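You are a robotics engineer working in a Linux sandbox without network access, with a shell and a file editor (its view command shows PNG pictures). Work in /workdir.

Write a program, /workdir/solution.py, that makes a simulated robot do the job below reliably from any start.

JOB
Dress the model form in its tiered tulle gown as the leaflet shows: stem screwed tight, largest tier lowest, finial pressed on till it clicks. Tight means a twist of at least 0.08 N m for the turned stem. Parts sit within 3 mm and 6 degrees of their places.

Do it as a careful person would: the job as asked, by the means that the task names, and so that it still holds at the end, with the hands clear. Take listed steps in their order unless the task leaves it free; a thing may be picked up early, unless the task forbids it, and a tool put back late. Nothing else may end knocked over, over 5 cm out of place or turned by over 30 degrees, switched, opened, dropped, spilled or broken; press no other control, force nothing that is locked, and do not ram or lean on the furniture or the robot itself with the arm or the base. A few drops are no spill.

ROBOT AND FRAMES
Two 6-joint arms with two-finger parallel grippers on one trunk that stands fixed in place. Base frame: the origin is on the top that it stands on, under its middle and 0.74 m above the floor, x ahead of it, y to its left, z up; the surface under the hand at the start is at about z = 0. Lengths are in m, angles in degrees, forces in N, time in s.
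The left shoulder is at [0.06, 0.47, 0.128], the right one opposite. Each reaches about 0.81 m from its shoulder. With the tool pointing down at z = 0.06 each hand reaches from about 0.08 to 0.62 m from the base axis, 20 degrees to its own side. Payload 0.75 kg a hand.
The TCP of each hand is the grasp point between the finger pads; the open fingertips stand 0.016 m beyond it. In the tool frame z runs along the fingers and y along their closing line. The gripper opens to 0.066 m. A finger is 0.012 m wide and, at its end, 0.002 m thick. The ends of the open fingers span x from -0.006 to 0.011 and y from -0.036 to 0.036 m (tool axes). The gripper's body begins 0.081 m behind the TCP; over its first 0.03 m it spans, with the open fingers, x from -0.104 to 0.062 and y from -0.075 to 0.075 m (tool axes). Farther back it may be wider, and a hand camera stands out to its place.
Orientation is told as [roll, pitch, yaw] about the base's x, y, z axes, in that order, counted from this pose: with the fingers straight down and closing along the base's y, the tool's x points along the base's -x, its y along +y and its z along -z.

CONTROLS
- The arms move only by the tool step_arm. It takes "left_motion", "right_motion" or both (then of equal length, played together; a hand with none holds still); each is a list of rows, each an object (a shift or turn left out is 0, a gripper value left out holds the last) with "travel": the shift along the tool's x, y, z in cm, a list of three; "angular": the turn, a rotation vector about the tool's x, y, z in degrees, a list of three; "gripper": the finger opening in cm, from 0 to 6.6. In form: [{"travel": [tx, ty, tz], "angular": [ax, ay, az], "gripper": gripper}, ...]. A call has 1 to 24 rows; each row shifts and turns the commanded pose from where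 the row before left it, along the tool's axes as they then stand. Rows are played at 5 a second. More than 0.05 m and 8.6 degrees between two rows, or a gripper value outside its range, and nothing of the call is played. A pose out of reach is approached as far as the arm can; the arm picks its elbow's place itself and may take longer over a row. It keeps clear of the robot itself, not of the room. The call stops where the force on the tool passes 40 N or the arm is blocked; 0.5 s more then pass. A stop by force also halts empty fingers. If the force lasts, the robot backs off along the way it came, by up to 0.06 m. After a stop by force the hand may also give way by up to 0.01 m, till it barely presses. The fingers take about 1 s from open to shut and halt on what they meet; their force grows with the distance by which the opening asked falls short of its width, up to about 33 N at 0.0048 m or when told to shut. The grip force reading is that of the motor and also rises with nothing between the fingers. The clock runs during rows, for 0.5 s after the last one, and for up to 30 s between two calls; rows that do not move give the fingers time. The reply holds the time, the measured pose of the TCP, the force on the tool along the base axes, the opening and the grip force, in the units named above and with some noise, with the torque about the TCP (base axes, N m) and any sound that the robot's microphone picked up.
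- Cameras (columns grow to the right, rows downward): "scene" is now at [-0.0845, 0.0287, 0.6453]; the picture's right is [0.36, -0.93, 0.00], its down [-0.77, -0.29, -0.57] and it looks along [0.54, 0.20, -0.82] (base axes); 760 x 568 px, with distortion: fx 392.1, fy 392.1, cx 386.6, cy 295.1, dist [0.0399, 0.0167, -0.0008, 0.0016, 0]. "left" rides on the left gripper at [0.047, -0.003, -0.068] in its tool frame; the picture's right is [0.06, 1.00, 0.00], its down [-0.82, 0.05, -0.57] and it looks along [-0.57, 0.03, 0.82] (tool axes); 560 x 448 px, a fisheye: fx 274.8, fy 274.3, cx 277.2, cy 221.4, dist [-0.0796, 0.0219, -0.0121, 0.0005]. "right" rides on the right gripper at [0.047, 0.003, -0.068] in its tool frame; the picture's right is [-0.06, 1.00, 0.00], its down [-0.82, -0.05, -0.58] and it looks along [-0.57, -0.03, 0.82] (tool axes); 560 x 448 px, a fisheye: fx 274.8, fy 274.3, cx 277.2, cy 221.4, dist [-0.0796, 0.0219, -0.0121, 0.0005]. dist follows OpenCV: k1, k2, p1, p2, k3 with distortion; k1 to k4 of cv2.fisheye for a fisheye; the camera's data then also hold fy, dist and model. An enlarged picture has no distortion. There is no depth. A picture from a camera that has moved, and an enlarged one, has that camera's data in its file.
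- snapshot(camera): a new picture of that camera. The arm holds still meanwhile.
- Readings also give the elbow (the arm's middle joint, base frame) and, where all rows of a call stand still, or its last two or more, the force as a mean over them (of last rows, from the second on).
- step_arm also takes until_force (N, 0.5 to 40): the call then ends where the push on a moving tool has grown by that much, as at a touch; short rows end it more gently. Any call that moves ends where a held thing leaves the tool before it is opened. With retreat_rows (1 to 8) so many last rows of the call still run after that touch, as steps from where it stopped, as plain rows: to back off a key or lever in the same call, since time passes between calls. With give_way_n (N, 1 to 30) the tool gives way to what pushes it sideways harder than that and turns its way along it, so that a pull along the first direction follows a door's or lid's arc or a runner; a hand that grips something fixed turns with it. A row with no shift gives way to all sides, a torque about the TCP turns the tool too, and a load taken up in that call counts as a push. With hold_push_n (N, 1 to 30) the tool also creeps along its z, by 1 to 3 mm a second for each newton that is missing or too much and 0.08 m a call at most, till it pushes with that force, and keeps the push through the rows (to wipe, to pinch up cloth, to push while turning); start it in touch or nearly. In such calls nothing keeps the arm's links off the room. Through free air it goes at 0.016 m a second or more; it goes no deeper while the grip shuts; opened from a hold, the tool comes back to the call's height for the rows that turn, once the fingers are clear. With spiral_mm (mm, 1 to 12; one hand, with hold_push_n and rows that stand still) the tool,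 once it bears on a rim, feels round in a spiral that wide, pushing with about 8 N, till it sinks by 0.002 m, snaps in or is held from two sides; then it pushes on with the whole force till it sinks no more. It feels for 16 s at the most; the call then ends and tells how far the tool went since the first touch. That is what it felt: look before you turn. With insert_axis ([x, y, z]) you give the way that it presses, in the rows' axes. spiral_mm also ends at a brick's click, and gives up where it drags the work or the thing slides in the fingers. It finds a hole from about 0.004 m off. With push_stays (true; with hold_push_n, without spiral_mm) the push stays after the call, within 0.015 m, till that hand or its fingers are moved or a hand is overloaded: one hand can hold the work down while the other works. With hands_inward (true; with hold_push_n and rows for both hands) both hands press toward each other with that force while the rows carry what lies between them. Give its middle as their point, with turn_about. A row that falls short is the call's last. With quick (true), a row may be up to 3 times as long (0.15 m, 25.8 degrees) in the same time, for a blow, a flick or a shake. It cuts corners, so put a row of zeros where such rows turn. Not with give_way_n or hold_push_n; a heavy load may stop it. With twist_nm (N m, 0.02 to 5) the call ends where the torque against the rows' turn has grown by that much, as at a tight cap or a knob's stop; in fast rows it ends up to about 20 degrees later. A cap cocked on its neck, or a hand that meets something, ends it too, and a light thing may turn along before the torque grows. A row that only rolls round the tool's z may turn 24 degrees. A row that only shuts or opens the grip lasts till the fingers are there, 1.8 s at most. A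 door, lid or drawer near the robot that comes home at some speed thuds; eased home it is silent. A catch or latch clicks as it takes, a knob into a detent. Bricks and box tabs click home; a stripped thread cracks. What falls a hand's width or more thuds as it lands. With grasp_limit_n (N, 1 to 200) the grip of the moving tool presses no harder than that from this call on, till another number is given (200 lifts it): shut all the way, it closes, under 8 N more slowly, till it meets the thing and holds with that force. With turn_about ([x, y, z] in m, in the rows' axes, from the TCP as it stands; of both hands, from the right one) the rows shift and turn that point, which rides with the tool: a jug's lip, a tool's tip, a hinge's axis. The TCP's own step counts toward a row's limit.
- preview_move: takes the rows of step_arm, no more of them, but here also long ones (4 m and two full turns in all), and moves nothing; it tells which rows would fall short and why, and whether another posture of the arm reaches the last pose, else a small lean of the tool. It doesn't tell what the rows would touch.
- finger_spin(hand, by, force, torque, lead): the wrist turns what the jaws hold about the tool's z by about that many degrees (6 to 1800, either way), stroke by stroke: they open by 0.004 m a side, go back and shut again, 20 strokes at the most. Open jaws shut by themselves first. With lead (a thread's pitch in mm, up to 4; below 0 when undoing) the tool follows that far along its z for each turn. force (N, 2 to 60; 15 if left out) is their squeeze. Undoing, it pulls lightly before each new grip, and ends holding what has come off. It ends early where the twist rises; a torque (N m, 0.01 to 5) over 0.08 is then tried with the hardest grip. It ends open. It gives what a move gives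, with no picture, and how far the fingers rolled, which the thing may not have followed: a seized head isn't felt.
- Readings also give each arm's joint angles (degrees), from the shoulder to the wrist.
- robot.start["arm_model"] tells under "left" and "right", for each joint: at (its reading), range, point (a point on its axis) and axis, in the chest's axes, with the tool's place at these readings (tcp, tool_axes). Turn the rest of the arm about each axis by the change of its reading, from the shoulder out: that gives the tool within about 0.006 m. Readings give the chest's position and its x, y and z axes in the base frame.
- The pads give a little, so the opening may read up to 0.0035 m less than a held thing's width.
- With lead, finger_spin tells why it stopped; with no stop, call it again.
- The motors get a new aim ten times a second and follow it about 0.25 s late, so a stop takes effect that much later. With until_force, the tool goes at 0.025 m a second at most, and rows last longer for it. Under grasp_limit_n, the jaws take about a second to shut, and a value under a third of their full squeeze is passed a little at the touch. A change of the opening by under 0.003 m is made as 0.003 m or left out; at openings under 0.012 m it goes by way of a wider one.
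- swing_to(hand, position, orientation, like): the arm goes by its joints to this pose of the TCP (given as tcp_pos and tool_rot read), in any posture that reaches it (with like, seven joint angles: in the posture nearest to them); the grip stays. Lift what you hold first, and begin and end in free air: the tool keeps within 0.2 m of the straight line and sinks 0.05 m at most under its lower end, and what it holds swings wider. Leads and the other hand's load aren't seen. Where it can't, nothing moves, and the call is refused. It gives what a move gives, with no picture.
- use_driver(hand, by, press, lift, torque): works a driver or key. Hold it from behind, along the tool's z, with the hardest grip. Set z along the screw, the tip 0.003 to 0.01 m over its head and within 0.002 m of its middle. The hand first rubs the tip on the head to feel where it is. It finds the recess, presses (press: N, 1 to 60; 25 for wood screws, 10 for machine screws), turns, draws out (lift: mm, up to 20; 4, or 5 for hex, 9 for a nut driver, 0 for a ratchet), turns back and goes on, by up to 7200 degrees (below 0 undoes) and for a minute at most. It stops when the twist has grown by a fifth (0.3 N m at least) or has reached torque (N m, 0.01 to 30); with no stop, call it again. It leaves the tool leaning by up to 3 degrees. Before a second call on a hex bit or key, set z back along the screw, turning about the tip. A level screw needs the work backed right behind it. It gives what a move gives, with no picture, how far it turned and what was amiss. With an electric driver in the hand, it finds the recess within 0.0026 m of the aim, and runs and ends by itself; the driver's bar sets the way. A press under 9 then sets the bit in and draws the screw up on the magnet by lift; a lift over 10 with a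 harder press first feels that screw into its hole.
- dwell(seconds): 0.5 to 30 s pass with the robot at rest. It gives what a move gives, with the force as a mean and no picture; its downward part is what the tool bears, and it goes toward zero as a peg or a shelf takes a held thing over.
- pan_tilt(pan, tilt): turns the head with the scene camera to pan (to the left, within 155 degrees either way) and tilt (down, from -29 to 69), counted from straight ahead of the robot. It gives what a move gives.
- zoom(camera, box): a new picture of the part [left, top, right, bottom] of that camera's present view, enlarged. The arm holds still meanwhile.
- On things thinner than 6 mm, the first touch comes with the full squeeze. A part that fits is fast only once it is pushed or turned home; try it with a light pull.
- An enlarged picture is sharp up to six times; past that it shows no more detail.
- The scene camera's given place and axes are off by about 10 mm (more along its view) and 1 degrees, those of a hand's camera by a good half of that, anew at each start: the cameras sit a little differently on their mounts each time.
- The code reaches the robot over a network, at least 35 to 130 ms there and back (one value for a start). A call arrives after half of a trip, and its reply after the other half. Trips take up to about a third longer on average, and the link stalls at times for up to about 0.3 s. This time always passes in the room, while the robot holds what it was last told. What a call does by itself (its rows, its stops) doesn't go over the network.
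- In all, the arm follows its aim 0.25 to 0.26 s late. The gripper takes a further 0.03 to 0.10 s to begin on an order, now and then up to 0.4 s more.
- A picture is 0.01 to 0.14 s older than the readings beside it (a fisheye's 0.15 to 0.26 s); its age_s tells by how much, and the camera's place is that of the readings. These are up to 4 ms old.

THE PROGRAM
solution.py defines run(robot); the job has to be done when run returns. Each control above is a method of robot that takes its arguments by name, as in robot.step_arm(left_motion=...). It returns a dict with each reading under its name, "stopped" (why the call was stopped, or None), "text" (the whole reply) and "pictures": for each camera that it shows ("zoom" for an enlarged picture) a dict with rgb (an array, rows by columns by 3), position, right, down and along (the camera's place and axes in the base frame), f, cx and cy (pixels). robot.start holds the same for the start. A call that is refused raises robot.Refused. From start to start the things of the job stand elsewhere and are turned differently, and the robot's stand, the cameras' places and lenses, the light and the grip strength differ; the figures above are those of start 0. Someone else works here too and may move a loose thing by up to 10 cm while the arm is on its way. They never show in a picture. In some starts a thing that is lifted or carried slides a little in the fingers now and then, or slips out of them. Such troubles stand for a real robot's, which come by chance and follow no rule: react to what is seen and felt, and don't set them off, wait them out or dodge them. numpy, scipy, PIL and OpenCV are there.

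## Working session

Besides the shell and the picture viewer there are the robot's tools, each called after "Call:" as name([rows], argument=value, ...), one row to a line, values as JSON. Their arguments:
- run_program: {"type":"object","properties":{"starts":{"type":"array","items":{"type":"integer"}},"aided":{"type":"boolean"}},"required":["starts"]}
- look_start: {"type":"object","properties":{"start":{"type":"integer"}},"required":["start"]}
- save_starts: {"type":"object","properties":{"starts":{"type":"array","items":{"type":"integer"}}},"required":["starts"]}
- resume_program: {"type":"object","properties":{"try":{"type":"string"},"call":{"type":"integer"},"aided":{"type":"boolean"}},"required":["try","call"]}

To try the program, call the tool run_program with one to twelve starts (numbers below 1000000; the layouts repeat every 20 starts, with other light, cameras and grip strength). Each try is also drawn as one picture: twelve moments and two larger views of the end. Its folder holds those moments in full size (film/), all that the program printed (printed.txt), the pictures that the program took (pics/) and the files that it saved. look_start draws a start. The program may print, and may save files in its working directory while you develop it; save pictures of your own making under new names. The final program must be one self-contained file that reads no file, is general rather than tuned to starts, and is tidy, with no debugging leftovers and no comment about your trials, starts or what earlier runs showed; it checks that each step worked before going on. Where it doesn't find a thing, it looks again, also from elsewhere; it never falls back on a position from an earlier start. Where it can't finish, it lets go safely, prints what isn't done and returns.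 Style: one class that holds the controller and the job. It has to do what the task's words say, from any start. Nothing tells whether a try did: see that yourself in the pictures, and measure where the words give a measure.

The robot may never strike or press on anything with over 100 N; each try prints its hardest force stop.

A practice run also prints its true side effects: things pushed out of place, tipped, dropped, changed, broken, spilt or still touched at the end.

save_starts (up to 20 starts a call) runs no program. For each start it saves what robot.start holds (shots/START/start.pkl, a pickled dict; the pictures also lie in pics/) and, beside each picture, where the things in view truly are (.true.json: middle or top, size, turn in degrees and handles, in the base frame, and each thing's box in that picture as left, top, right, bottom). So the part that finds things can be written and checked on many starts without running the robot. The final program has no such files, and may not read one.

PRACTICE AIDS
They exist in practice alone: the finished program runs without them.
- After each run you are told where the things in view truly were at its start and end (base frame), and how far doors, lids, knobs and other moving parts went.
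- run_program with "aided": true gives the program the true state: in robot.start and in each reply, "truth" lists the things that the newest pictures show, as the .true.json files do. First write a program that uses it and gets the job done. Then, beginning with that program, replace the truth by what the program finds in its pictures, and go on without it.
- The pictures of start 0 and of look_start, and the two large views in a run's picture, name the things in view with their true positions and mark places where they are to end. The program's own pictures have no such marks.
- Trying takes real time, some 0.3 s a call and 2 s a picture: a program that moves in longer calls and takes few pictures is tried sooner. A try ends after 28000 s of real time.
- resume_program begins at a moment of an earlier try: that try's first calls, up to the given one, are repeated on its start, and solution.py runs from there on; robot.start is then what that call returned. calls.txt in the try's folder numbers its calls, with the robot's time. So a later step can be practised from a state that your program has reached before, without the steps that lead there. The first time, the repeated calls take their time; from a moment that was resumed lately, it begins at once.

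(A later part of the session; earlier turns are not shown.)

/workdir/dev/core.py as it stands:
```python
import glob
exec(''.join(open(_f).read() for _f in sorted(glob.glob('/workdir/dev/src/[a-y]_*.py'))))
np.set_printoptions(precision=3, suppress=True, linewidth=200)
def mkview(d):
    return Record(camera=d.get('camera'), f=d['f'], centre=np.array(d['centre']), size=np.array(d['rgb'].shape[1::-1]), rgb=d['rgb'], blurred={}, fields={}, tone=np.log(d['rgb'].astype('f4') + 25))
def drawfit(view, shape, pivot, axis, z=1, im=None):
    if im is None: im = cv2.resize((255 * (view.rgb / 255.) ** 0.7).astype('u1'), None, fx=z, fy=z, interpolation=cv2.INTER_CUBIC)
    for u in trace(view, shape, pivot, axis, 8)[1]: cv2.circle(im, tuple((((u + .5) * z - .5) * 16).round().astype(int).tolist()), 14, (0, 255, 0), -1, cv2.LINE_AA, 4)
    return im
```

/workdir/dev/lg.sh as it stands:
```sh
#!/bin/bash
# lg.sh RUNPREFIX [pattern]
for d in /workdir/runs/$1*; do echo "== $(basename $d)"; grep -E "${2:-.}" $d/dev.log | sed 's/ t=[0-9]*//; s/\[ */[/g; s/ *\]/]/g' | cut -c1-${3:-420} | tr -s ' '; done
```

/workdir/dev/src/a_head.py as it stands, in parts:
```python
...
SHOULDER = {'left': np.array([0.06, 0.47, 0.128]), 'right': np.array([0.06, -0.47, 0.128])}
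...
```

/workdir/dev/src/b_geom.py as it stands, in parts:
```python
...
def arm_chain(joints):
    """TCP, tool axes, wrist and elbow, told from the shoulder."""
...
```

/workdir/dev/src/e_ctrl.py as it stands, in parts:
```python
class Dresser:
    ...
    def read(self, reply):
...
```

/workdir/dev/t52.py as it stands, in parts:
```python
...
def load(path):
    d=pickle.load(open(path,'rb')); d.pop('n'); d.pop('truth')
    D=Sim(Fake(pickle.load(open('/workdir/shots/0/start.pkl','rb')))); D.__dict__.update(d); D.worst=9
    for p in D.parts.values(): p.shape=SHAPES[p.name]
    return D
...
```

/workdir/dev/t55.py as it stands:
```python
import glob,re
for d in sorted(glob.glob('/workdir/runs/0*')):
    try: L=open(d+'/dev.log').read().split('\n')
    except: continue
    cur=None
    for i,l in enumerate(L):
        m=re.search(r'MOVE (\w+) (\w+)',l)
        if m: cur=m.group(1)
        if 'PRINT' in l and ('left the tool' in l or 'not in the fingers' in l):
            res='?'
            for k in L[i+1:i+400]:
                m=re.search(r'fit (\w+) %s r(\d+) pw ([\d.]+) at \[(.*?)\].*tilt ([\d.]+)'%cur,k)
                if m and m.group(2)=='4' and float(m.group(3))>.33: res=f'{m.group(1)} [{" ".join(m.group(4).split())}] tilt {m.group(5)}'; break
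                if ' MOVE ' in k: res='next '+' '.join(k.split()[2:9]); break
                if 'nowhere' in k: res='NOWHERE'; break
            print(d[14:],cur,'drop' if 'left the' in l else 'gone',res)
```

```bash
cd /workdir/dev; ./lg.sh 052_start180 '.' 330 | sed -n '1,14p'; head -22 ../runs/052_start180/calls.txt | cut -c1-100 | tr '\n' ';'; python3 - <<'EOF'
import cv2,numpy as np,pickle
d='/workdir/runs/052_start180/fits/'
ims=[cv2.imread(d+f+'.raw.webp') for f in ('0040_scene_ruff','0826_left_ruff','0836_left_ruff','0857_scene_ruff','0865_left_ruff','0902_left_ruff')]
ims=[cv2.resize((255*(i/255.)**.6).astype('u1'),(480,384)) for i in ims]
cv2.imwrite('/tmp/m.png',np.vstack([np.hstack(ims[:3]),np.hstack(ims[3:])]))
from core import *
S=pickle.load(open('/workdir/runs/052_start180/states/1.pkl','rb'))
for a in S['arms'].values(): print(a.side,a.angles,np.degrees(a.joints),arm_chain(a.joints)[0]+SHOULDER[a.side])
EOF
```

```text
== 052_start180
[1] CHECKPOINT foot
 [2] step_arm NOTE stopped in row 24 (right hand): the arm was blocked; the commanded pose is now the measured one
[2] PRINT Setback: the right arm stopped: stopped in row 24 (right hand): the arm was blocked; the commanded pose is now the measured one
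 [5] step_arm NOTE right hand out of reach, approached as far as the arm can: row 1 (row 1: joint 3, 5 at its end (1 is at the shoulder); short by 0.032 m and 4.0 degrees)
[5] PRINT Setback: the right arm stopped: out of reach
 [8] step_arm NOTE right hand out of reach, approached as far as the arm can: row 1 (row 1: joint 3, 5 at its end (1 is at the shoulder); short by 0.032 m and 3.0 degrees)
[8] PRINT Setback: the right arm stopped: out of reach
 [11] step_arm NOTE right hand out of reach, approached as far as the arm can: row 1 (row 1: joint 5 at its end (1 is at the shoulder); short by 0.031 m and 3.0 degrees)
[11] PRINT Setback: the right arm stopped: out of reach
 [14] step_arm NOTE right hand out of reach, approached as far as the arm can: row 1 (row 1: joint 5 at its end (1 is at the shoulder); short by 0.031 m and 3.0 degrees)
[14] PRINT Setback: the right arm stopped: out of reach
 [17] step_arm NOTE right hand out of reach, approached as far as the arm can: row 1 (row 1: joint 5 at its end (1 is at the shoulder); short by 0.033 m and 4.0 degrees)
[17] PRINT Setback: the right arm stopped: out of reach
1 1.1 s dwell;2 7.0 s step_arm;3 8.1 s dwell;4 9.2 s swing_to;5 10.0 s step_arm;6 11.1 s dwell;7 12.1 s swing_to;8 12.9 s step_arm;9 14.0 s dwell;10 15.2 s swing_to;11 16.1 s step_arm;12 17.2 s dwell;13 18.2 s swing_to;14 19.0 s step_arm;15 20.1 s dwell;16 21.1 s swing_to;17 21.9 s step_arm;18 23.0 s dwell;19 24.0 s swing_to;20 29.0 s step_arm;21 30.8 s step_arm;22 31.8 s dwell;left [20.2, -20.6, 0.0, 102.6, -0.1, 98.5, 20.0] [-20.201 -20.663 102.581   0.146  98.561 -20.078] [0.29  0.386 0.272]
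right [64.5, 52.0, 0.0, 9.0, 0.1, 119.7, 64.4] [ 64.491  49.248  14.463   0.061 116.869  64.417] [0.289 0.011 0.212]
```

View /tmp/m.png

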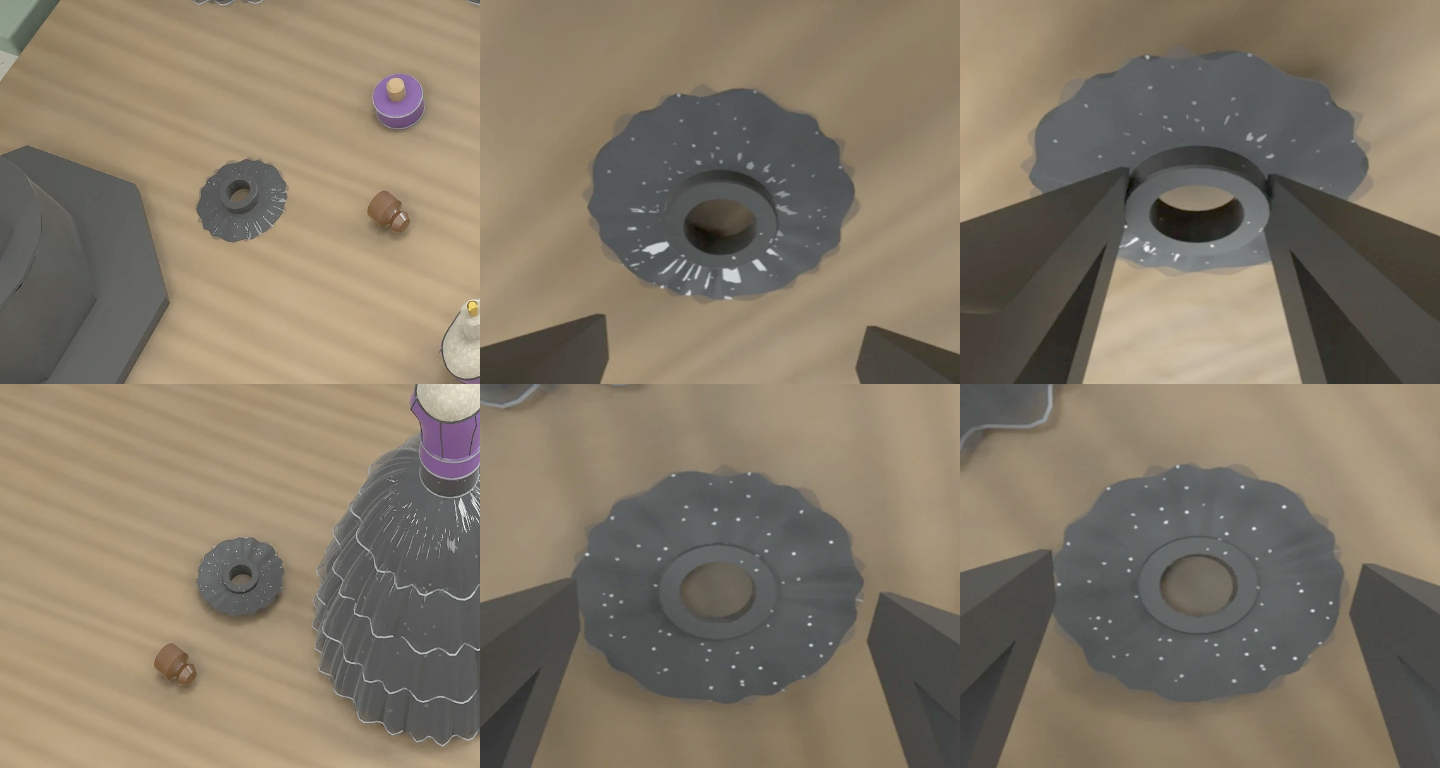

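```bash
cd /workdir/dev; python3 t55.py | grep -E 'choker|ruff|052'; python3 - <<'EOF'
import cv2,numpy as np,glob,re
rows=[]
for r in ('040_start80','044_start123','044_start129','045_start129'):
    d=f'/workdir/runs/{r}/'; L=open(d+'dev.log').read().split('\n')
    n=[int(re.match(r'\[(\d+)',l).group(1)) for l in L if re.search(r'fit (left|right) choker r15',l)]
    fs=[glob.glob(d+f'fits/{k:04d}_*choker.raw.webp') for k in (n[0],n[-1])]
    last=sorted(glob.glob(d+'fits/*_[lr]*choker.raw.webp'))[-2]
    rows.append(np.vstack([cv2.resize((255*(cv2.imread(f)/255.)**.9).astype('u1'),(400,320)) for f in (fs[0][0],fs[1][0],last)]))
cv2.imwrite('/tmp/m.png',np.hstack(rows))
EOF
```

```text
040_start80 choker drop scene [133.9 58.9 -2.6] tilt 0.3
040_start82 ruff gone scene [417.7 409.7 8.7] tilt 1.4
044_start123 choker drop scene [459.1 157.8 4.1] tilt 0.3
044_start129 choker drop scene [160. 1.1 -0.2] tilt 0.3
045_start129 choker drop scene [287.2 -160.7 -0.2] tilt 0.6
045_start135 ruff gone scene [263.5 515.3 6.9] tilt 1.7
052_start179 ruff drop scene [176.4 304.6 10.4] tilt 1.3
052_start180 ruff drop scene [284.6 240.9 6.3] tilt 1.3
052_start180 ruff gone scene [285.2 239.9 6.4] tilt 1.2
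052_start180 ruff gone scene [282.6 242.2 6.9] tilt 1.2
052_start180 ruff gone scene [274.8 241.1 5.2] tilt 1.4
052_start180 ruff gone scene [278.1 247.2 5.9] tilt 1.3
052_start180 ruff gone scene [278.9 247.2 5.] tilt 1.3
052_start180 ruff gone scene [278.6 249.2 5.6] tilt 1.2
052_start180 ruff gone scene [275.1 259.4 6.] tilt 1.4
052_start180 ruff gone scene [275.3 260.5 7.3] tilt 1.4
052_start180 ruff gone scene [276.4 260.8 6.2] tilt 1.5
052_start180 ruff gone scene [275.7 256.6 5.2] tilt 1.6
052_start180 ruff gone scene [274.1 256.4 6.5] tilt 1.4
052_start180 ruff gone ?
052_start182 choker drop scene [269.9 327.6 0.6] tilt 0.2
052_start184 finial gone scene [199.6 505.8 10.2] tilt 89.2
052_start185 finial drop scene [461.6 241.9 8.5] tilt 90.0
052_start186 bodice drop scene [222.6 282. 66.1] tilt 0.5
```

View /tmp/m.png

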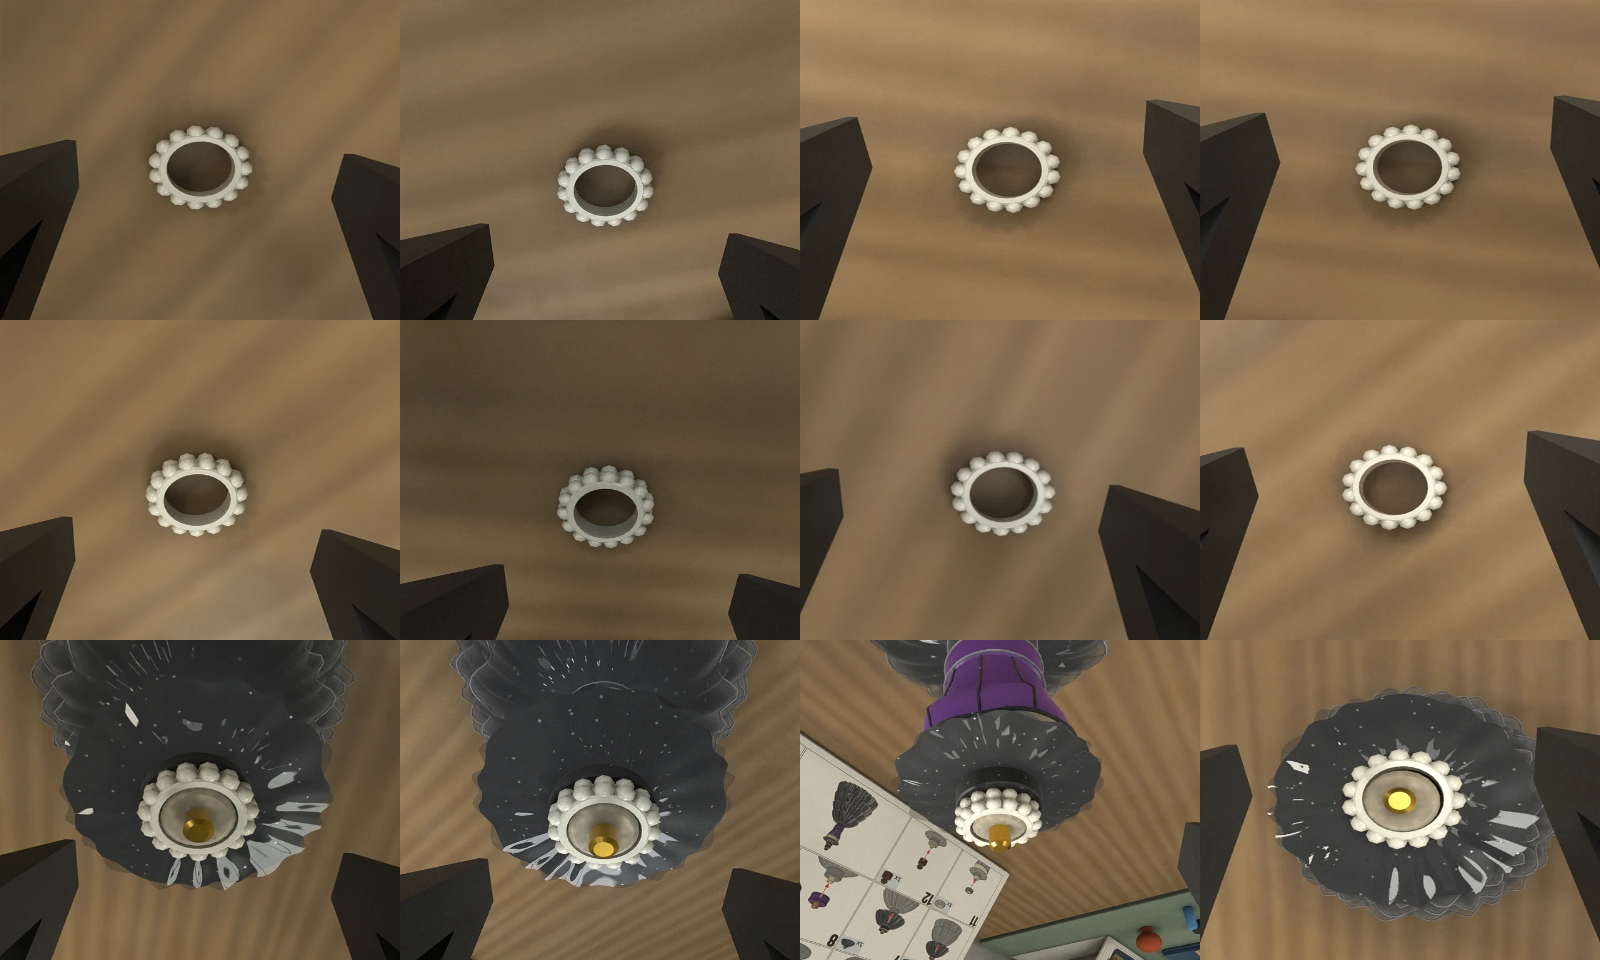

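View /workdir/runs/052_start180/film/00_0s.png

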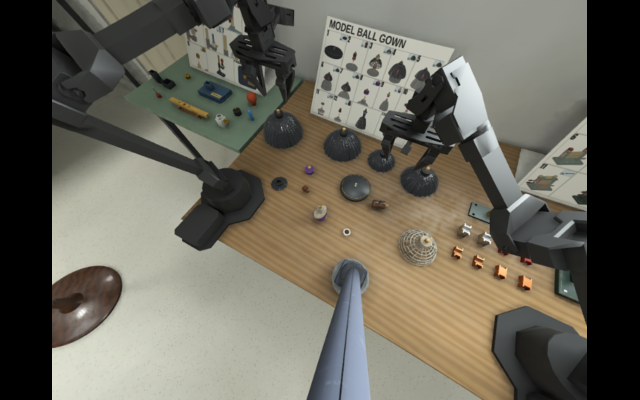

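```bash
cd /workdir/dev; python3 - <<'EOF'
import glob,pickle
from core import *
rows=[]
for f in sorted(glob.glob('/workdir/runs/*/states/1.pkl')):
    try: S=pickle.load(open(f,'rb'))
    except Exception as e: continue
    for a in S['arms'].values():
        if hasattr(a,'angles'): rows.append((f.split('/')[3],a.side,*a.angles,*(arm_chain(a.joints)[0]+SHOULDER[a.side])))
A=np.array([r[2:] for r in rows]); print(len(A))
for side in ('left','right'):
    B=A[[r[1]==side for r in rows]]; print(side,'min',B.min(0),'\n     max',B.max(0))
for k in np.argsort(A[:,3])[:14]: print(rows[k][:2],A[k])
print('lowest')
for k in np.argsort(A[:,9])[:5]: print(rows[k][:2],A[k])
S=pickle.load(open('/workdir/runs/052_start180/states/22.pkl','rb'))
for a in S['arms'].values(): print(a.side,a.angles,np.degrees(a.joints))
s=pickle.load(open('/workdir/shots/0/start.pkl','rb')); print([(j['range']) for j in s['arm_model']['right']['joints']] if 'joints' in s['arm_model']['right'] else s['arm_model']['right'])
EOF
```

```text
232
left min [ -3.1   -25.3     0.     74.5    -0.2    89.7    -3.1     0.251   0.185   0.214] 
     max [ 49.5     6.      0.    107.5     0.2   113.     49.4     0.41    0.484   0.347]
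right min [-0.1   -4.     0.     9.    -0.3   85.4   -0.3    0.287 -0.471  0.204] 
     max [ 64.5    52.      0.     99.1     0.2   119.7    64.4     0.398   0.011   0.296]
('052_start180', 'right') [ 64.5    52.      0.      9.      0.1   119.7    64.4     0.289   0.011   0.212]
('049_start168', 'right') [ 64.5    50.      0.     13.      0.1   117.6    64.3     0.289   0.011   0.212]
('038_start77', 'right') [ 64.5    49.4     0.     13.6     0.    117.4    64.4     0.289   0.011   0.214]
('044_start121', 'right') [ 64.4    48.7     0.     14.     -0.1   117.3    64.2     0.29    0.009   0.219]
('044_start123', 'right') [ 64.4    48.8     0.     15.3     0.    116.9    64.3     0.29    0.009   0.213]
('041_start114', 'right') [ 64.5    48.6     0.     15.4     0.2   116.7    64.3     0.289   0.01    0.213]
('047_start152', 'right') [ 64.3    46.5     0.     19.2     0.    115.1    64.2     0.29    0.007   0.216]
('048_start157', 'right') [ 64.3    45.9     0.     20.6     0.1   114.2    64.2     0.289   0.007   0.213]
('041_start103', 'right') [ 64.2    45.8     0.     20.9     0.    114.2    64.1     0.29    0.006   0.214]
('038_start76', 'right') [ 64.2    45.4     0.     21.6     0.1   113.8    64.      0.289   0.006   0.214]
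('038_start69', 'right') [ 56.4    45.3     0.     21.8     0.    113.6    56.2     0.353  -0.03    0.214]
('049_start167', 'right') [ 64.2    44.7     0.     23.1     0.1   113.2    64.      0.29    0.005   0.213]
('034_start60', 'right') [ 64.2    44.4     0.     24.      0.    112.5    64.      0.29    0.006   0.212]
('045_start134', 'right') [ 64.2    43.8     0.     25.      0.    112.     63.9     0.29    0.005   0.212]
lowest
('040_start80', 'right') [ 0.1   -3.8    0.    99.1   -0.1   85.4   -0.2    0.396 -0.47   0.204]
('048_start160', 'right') [ 0.1   -3.8    0.    99.1   -0.1   85.4   -0.2    0.396 -0.47   0.204]
('044_start124', 'right') [ 0.1   -3.9    0.    99.1   -0.2   85.4   -0.2    0.396 -0.47   0.204]
('034_start64', 'right') [ 0.1   -3.9    0.    99.1    0.    85.4   -0.2    0.396 -0.47   0.204]
('044_start120', 'right') [ 0.1   -3.8    0.    99.1    0.    85.5   -0.2    0.395 -0.469  0.204]
left [-8.3, -24.9, 0.0, 105.2, 0.4, 100.0, -0.3] [  8.299 -24.913 105.14   -0.405 100.075   0.228]
right [-3.3, -19.5, 0.0, 105.1, -0.1, 95.1, -0.4] [ -3.341 -19.466 105.071  -0.105  95.094  -0.351]
{'at': [0.08, -3.84, 0.0, 99.08, -0.08, 85.47, -0.24], 'range': [[-175.0, 175.0], [-104.0, 70.0], [0.0, 0.0], [2.0, 178.0], [-175.0, 175.0], [-105.0, 126.0], [-175.0, 175.0]], 'point': [[0.06, -0.47, -0.048], [0.06, -0.47, 0.0], [0.06, -0.47, 0.0], [0.0993, -0.4699, 0.3034], [0.2985, -0.4697, 0.2851], [0.3981, -0.4695, 0.2759], [0.3968, -0.4697, 0.1712]], 'axis': [[0.0, 0.0, 1.0], [-0.0014, 1.0, 0.0], [0.0, 0.0, 0.0], [-0.0014, 1.0, 0.0], [0.9958, 0.0014, -0.0914], [-0.0016, 1.0, -0.0015], [-0.0125, -0.0015, -0.9999]], 'slides': [False, False, False, False, False, False, False], 'tcp': [0.3956, -0.4698, 0.0762], 'tool_axes': [[-0.9999, -0.0049, 0.0117], [-0.0049, 1.0,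 -0.0014], [-0.0117, -0.0015, -0.9999]]}
```

```bash
cd /workdir/dev; cat src/c_vision.py src/d_colour.py src/z_run.py
```

```text
# ---------------------------------------------------------------------------------- outlines
def camera_axes(picture):
    return np.array([picture['right'], picture['down'], picture['along']]).T


def lens_pixel(picture, point):
    """Where a point, given in the camera's axes, lies in a picture that isn't enlarged."""
    k = picture['dist']
    off = length(point[:2]) + 1e-9
    if picture['model'] == 'fisheye':
        t = np.arctan2(off, point[2])
        radius = t * (1 + k[0] * t ** 2 + k[1] * t ** 4 + k[2] * t ** 6 + k[3] * t ** 8)
    else:
        t = off / max(point[2], 1e-3)
        radius = t * (1 + k[0] * t ** 2 + k[1] * t ** 4)
    return point[:2] / off * radius * picture['f'] + [picture['cx'], picture['cy']]


def pixels(view, points):
    return points[..., :2] / points[..., 2:] * view.f + view.centre


def visible(shape, points, eye):
    """Which points of a turned part no band of its profile hides from the eye (part's axes)."""
    r, z = np.array([row[:2] for row in shape.profile], float).T
    rise = np.where(abs(np.diff(z)) < 1e-3, 1e-3, np.diff(z))
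    slope = np.diff(r) / rise
    ray = unit(eye - points)
    radius, growth = r[:-1] + slope * (points[:, 2:] - z[:-1]), slope * ray[:, 2:]
    a = np.sum(ray[:, :2] ** 2, 1, keepdims=True) - growth ** 2
    b = np.sum(points[:, :2] * ray[:, :2], 1, keepdims=True) - radius * growth
    c = np.sum(points[:, :2] ** 2, 1, keepdims=True) - radius ** 2
    square = b * b - a * c
    hidden = np.zeros(len(points), bool)
    for sign in (1, -1):
        far = (sign * np.sqrt(np.maximum(square, 0)) - b) / np.where(abs(a) < 1e-12, 1e-12, a)
        share = (points[:, 2:] + far * ray[:, 2:] - z[:-1]) / rise
        hidden |= ((square > 0) & (far > 0.4) & (share >= 0) & (share <= 1)).any(1)
    return ~hidden


def outline(shape, eye, step):
    """Rows (point, tangent, is a ring) along the lines that a part shows, in its own axes (mm)."""
    lines = []
    circles = [(r, z, 0) for r, z, marks in shape.profile if 'r' in marks]
    for r, z, ring in circles + [(r, z, 1) for r, z in shape.rings]:
        count = int(np.clip(2 * np.pi * r / step, 12, 90))
        a = (np.arange(count) + 0.5) * 2 * np.pi / count
        lines.append(np.broadcast_arrays(r * np.cos(a), r * np.sin(a), z,
                                         -np.sin(a), np.cos(a), 0, ring))
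    for (r1, z1, marks), (r2, z2, _) in zip(shape.profile, shape.profile[1:]):
        if 's' not in marks or z1 == z2:
            continue
        cos = (r1 + (r2 - r1) / (z2 - z1) * (eye[2] - z1)) / eye[0]
        if abs(cos) < 1:
            count = max(1, int(np.hypot(r2 - r1, z2 - z1) / step))
            share = (np.arange(count) + 0.5) / count
            r, z = r1 + (r2 - r1) * share, z1 + (z2 - z1) * share
            for sin in np.sqrt(1 - cos ** 2) * np.array([1, -1]):
                lines.append(np.broadcast_arrays(r * cos, r * sin, z, (r2 - r1) * cos,
                                                 (r2 - r1) * sin, z2 - z1, 0))
    rows = np.hstack(lines).T
    return rows[visible(shape, rows[:, :3], eye)]


def trace(view, shape, pivot, axis, spacing):
    """The outline in a view: points (camera's axes), pixels, normals and which are rings."""
    base = pivot - axis * shape.pivot / 1000
    across = unit(base @ axis * axis - base + 1e-9)
    axes = np.c_[across, np.cross(axis, across), axis]
    rows = outline(shape, -base @ axes * 1000, max(spacing * pivot[2] * 1000 / view.f, 0.6))
    points = base + rows[:, :3] @ axes.T / 1000
    at = pixels(view, points)
    along = unit(pixels(view, points + unit(rows[:, 3:6]) @ axes.T * 1e-5) - at)
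    keep = (at > 3).all(1) & (at < view.size - 4).all(1) & (points[:, 2] > 0.01)
    return points[keep], at[keep], (along[:, ::-1] * [1, -1])[keep], rows[keep, 6] > 0


def edges_across(view, at, normals, rings, reach, blur, line_width):
    """Offsets along each normal at which an edge (or a bright line) lies, and their strengths."""
    if blur not in view.blurred:
        view.blurred[blur] = cv2.GaussianBlur(view.tone, (0, 0), blur)
    step = blur / 1.5
    k, count = max(1, round(line_width / step)), int(reach / step)
    offsets = np.arange(-count - k, count + k + 1) * step
    tone = 0
    for aside in (-2, 0, 2):
        start = at + aside * normals[:, ::-1] * [-1, 1]
        spots = (start[:, None] + offsets[:, None] * normals[:, None]).astype('f4')
        tone = tone + cv2.remap(view.blurred[blur], spots, None, cv2.INTER_LINEAR,
                                borderMode=cv2.BORDER_REPLICATE) / 3
    end = len(offsets) - k
    edge = length(tone[:, k + 1:end + 1] - tone[:, k - 1:end - 1]) * 1.875
    grey = tone.mean(2)
    left, right = grey[:, k:-k] - grey[:, :-2 * k], grey[:, k:-k] - grey[:, 2 * k:]
    line = np.where(np.minimum(left, right) > 0, 0.85 * (left + right), 0)
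    strength = np.where(rings[:, None], line, edge)
    a, b, c = strength[:, :-2], strength[:, 1:-1], strength[:, 2:]
    peak = (b > a) & (b >= c) & (b > 0.035)
    exact = offsets[k + 1:-k - 1] + step * 0.5 * (a - c) / np.minimum(a - 2 * b + c, -1e-9)
    return np.where(peak, exact, 0), np.where(peak, b / (b + 0.15), 0)


def edge_field(view, shrink):
    """The direction of the edges in a shrunk view, as cosine and sine of twice its angle."""
    if shrink not in view.fields:
        small = cv2.resize(view.tone, None, fx=shrink, fy=shrink, interpolation=cv2.INTER_AREA)
        small = cv2.GaussianBlur(small, (0, 0), 0.8)
        dx, dy = cv2.Sobel(small, cv2.CV_32F, 1, 0) / 8, cv2.Sobel(small, cv2.CV_32F, 0, 1) / 8
        xx, yy, xy = (dx * dx).sum(2), (dy * dy).sum(2), (dx * dy).sum(2)
        field = np.dstack([xx - yy, 2 * xy]) / (xx + yy + 4e-4)[..., None]
        view.fields[shrink] = cv2.GaussianBlur(field, (0, 0), 1)
    return view.fields[shrink]


def slide_outline(view, shape, pivot, axes, reach, scales=(1,)):
    """Slides outlines over a view; gives (score, pivot, axis) of the best places, best first."""
    shrink = min(1, pivot[2] / view.f / 0.0005)
    n = int(reach / pivot[2] * view.f * shrink) + 1
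    field = np.pad(edge_field(view, shrink), ((n, n + 1), (n, n + 1), (0, 0)))
    found = []
    for axis in axes:
        for scale in scales:
            _, at, normals, _ = trace(view, shape, pivot * scale, axis, 2 / shrink)
            if len(at) < 10:
                continue
            nx, ny = normals.T.astype('f4')
            cells = np.round((at + 0.5) * shrink - 0.5).astype(int)
            score = sum(field[y:y + 2 * n + 1, x:x + 2 * n + 1] @ weight for (x, y), weight
                        in zip(cells, np.c_[nx * nx - ny * ny, 2 * nx * ny])) / len(at)
            for _ in range(2):
                y, x = np.unravel_index(score.argmax(), score.shape)
                shift = np.array([x - n, y - n, 0]) / shrink * pivot[2] / view.f
                found.append((score[y, x], (pivot + shift) * scale, axis))
                score[max(0, y - 4):y + 5, max(0, x - 4):x + 5] = -1
    return sorted(found, key=lambda place: -place[0])


def fit_outline(view, shape, pivot, axis, tilt_doubt):
    """Draws an outline onto the edges near it. Gives its pose in the camera's axes, how well the
    edges back it (power) and how firmly they fix it (information), or None."""
    first_pivot, first_axis = pivot, axis
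    prior = np.repeat([0.01, tilt_doubt], 3) ** -2.0
    mm = view.f / pivot[2] / 1000
    widths = max(mm, 2) * 0.7 ** np.arange(12)
    for width in [*widths[widths > 0.7], 0.7, 0.7]:
        points, at, normals, rings = trace(view, shape, pivot, axis, 6)
        if len(points) < 12:
            return None
        offsets, strengths = edges_across(view, at, normals, rings, 3 * width + 2,
                                          1 + (width > 4.5), max(0.7 * mm, 2))
        pull = np.c_[normals, -np.sum(normals * points[:, :2], 1) / points[:, 2]]
        pull *= view.f / points[:, 2:]
        slopes = np.c_[pull, np.cross(points - pivot, pull)]
        back = np.r_[first_pivot - pivot, np.cross(axis, first_axis)]
        step = np.zeros(6)
        for _ in range(3):
            votes = strengths * np.exp(-0.5 * ((offsets - (slopes @ step)[:, None]) / width) ** 2)
            total = votes.sum(1)
            weighted = slopes.T * total / (total + 0.1) / max(width, 1) ** 2 / 4
            information = weighted @ slopes
            aims = (votes * offsets).sum(1) / (total + 1e-9)
            step = np.linalg.solve(information + np.diag(prior), weighted @ aims + prior * back)
        pivot, axis = pivot + step[:3], spin(step[3:]) @ axis
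    near = abs(offsets - (slopes @ step)[:, None]) < max(1, 0.12 * mm)
    return Record(pivot=pivot, axis=axis, power=(strengths * near).max(1).mean(),
                  information=information)


def best_fit(view, shape, pivot, axes, reach, tilt_doubt):
    """Seeks a part within reach of a place, with its axis near one of axes (camera's axes)."""
    scales = (0.92, 1, 1.08) if reach > 0.012 and len(axes) == 1 else (1,)
    places = slide_outline(view, shape, pivot, axes, reach, scales)[:3 + len(axes) // 4]
    fits = [fit_outline(view, shape, at, axis, tilt_doubt) for _, at, axis in places]
    return max(filter(None, fits), key=lambda fit: fit.power, default=None)


def fit_weights(fit):
    """Two directions across the fitted axis, and the matrix that turns a miss of the pivot and
    a tilt about these directions into standard deviations."""
    across = align(UP, fit.axis)[:, :2]
    pick = np.block([[np.eye(3), np.zeros((3, 3))], [np.zeros((2, 3)), across.T]])
    spread = pick @ np.linalg.inv(fit.information + np.eye(6)) @ pick.T
    spread += np.diag([3e-4, 3e-4, 3e-4, 0.005, 0.005]) ** 2
    spread[:3, :3] += np.outer(fit.pivot, fit.pivot) * 0.004 ** 2
    return across, np.linalg.cholesky(np.linalg.inv(spread)).T


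# ---------------------------------------------------------------------------------- colours
def colour_shares(view):
    """For each of the colours, a map of how surely the pixels of a view have it."""
    tone = cv2.GaussianBlur(view.tone, (0, 0), 0.8)
    wooden = tone[tone[..., 0] - tone[..., 2] > 0.22]
    tone -= np.median(wooden, 0) if len(wooden) else 0
    red, green, blue = np.moveaxis(tone, 2, 0)
    looks = np.dstack([tone.mean(2), red - green, blue - green])
    near = {name: np.exp(-0.5 * length((looks - middle) / spread) ** 2).astype('f4')
            for name, (middle, spread) in COLOURS.items()}
    total = sum(near.values()) + 0.02
    return {name: share / total for name, share in near.items()}


def likeness(view, shape, pivots, axis):
    """For each pivot, by how much a part's silhouette holds more of the part's colours than the
    band around it does."""
    colour = sum(view.colours[name] for name in shape.colours)
    colour = cv2.GaussianBlur(colour, (0, 0), shape.hull[0][0] / 25)
    ways = euler('ZY', np.arange(20) * 18 * DEG, 0)[:, :2, 0].astype('f4')
    pivots = (np.atleast_2d(pivots) - view.place) @ view.axes
    body = pivots[:, None] + ring_points(shape, shape.body, axis, 20) @ view.axes
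    body = pixels(view, body).astype('f4')
    rim = np.take_along_axis(body, (ways @ body.swapaxes(1, 2)).argmax(2)[..., None], 1)
    middle, margin = rim.mean(1, keepdims=True), ways * view.f / pivots[:, 2, None, None]
    inside = np.hstack([middle + share * (rim - middle) for share in (0.45, 0.72, 0.92)])
    outside = np.hstack([middle + 1.04 * (rim - middle) + far * margin for far in (0.001, 0.005)])
    held, spilt = (cv2.remap(colour, spots.astype('f4'), None, cv2.INTER_LINEAR).mean(1)
                   for spots in (inside, outside))
    return np.where(((outside > 0) & (outside < view.size)).all((1, 2)), held - spilt, 0)


def lightness_agrees(view, shape, fit):
    """Whether a fitted part is as dark or as pale as it should be, if its shape has probes."""
    tones = []
    for ring in getattr(shape, 'probes', ()):
        points = fit.pivot + ring_points(shape, [ring], fit.axis, 24)
        spots = pixels(view, points[length(points).argsort()[:12]]).astype('f4')
        tones.append(np.median(cv2.remap(view.tone, spots[None], None, cv2.INTER_LINEAR)))
    return not tones or (tones[0] < tones[1] - 0.55) == ('black' in shape.colours)


def likely_places(view, shape, tilt):
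    """Rows (likeness, pivot, axis) of where a view suggests that a part rests with a tilt."""
    radius = int(shape.hull[0][0] / 1000 * view.f * -view.axes[2, 2] / view.place[2]) + 1
    colour = view.colours[shape.colours[0]]
    blob = cv2.blur(colour, (2 * radius, 2 * radius)) - cv2.blur(colour, (4 * radius, 4 * radius))
    step = max(2, radius // 8)
    spots = np.argwhere(blob[::step, ::step] > 0.1 / len(shape.colours) ** 3)[:, ::-1] * step
    rays = np.c_[(spots - view.centre) / view.f, np.ones(len(spots))] @ view.axes.T
    rays = rays[rays[:, 2] < -0.3]
    rows = [np.zeros((0, 7))]
    for axis in euler('ZY', np.arange(16 if tilt else 1) * 22.5 * DEG, tilt * DEG)[..., 2]:
        offset = middle_of(shape, np.zeros(3), axis)
        drop = resting_height(shape, axis) + offset[2] - view.place[2]
        pivots = view.place + rays * drop / rays[:, 2:] - offset
        pivots = pivots[(abs(pivots - TABLE_MIDDLE)[:, :2] < TABLE_REACH).all(1)][:30000]
        if len(pivots):
            score = likeness(view, shape, pivots, axis)
            rows.append(np.c_[score, pivots, np.tile(axis, (len(pivots), 1))][score > 0.15])
    return np.vstack(rows)




def run(robot):
    Dresser(robot).dress()
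```

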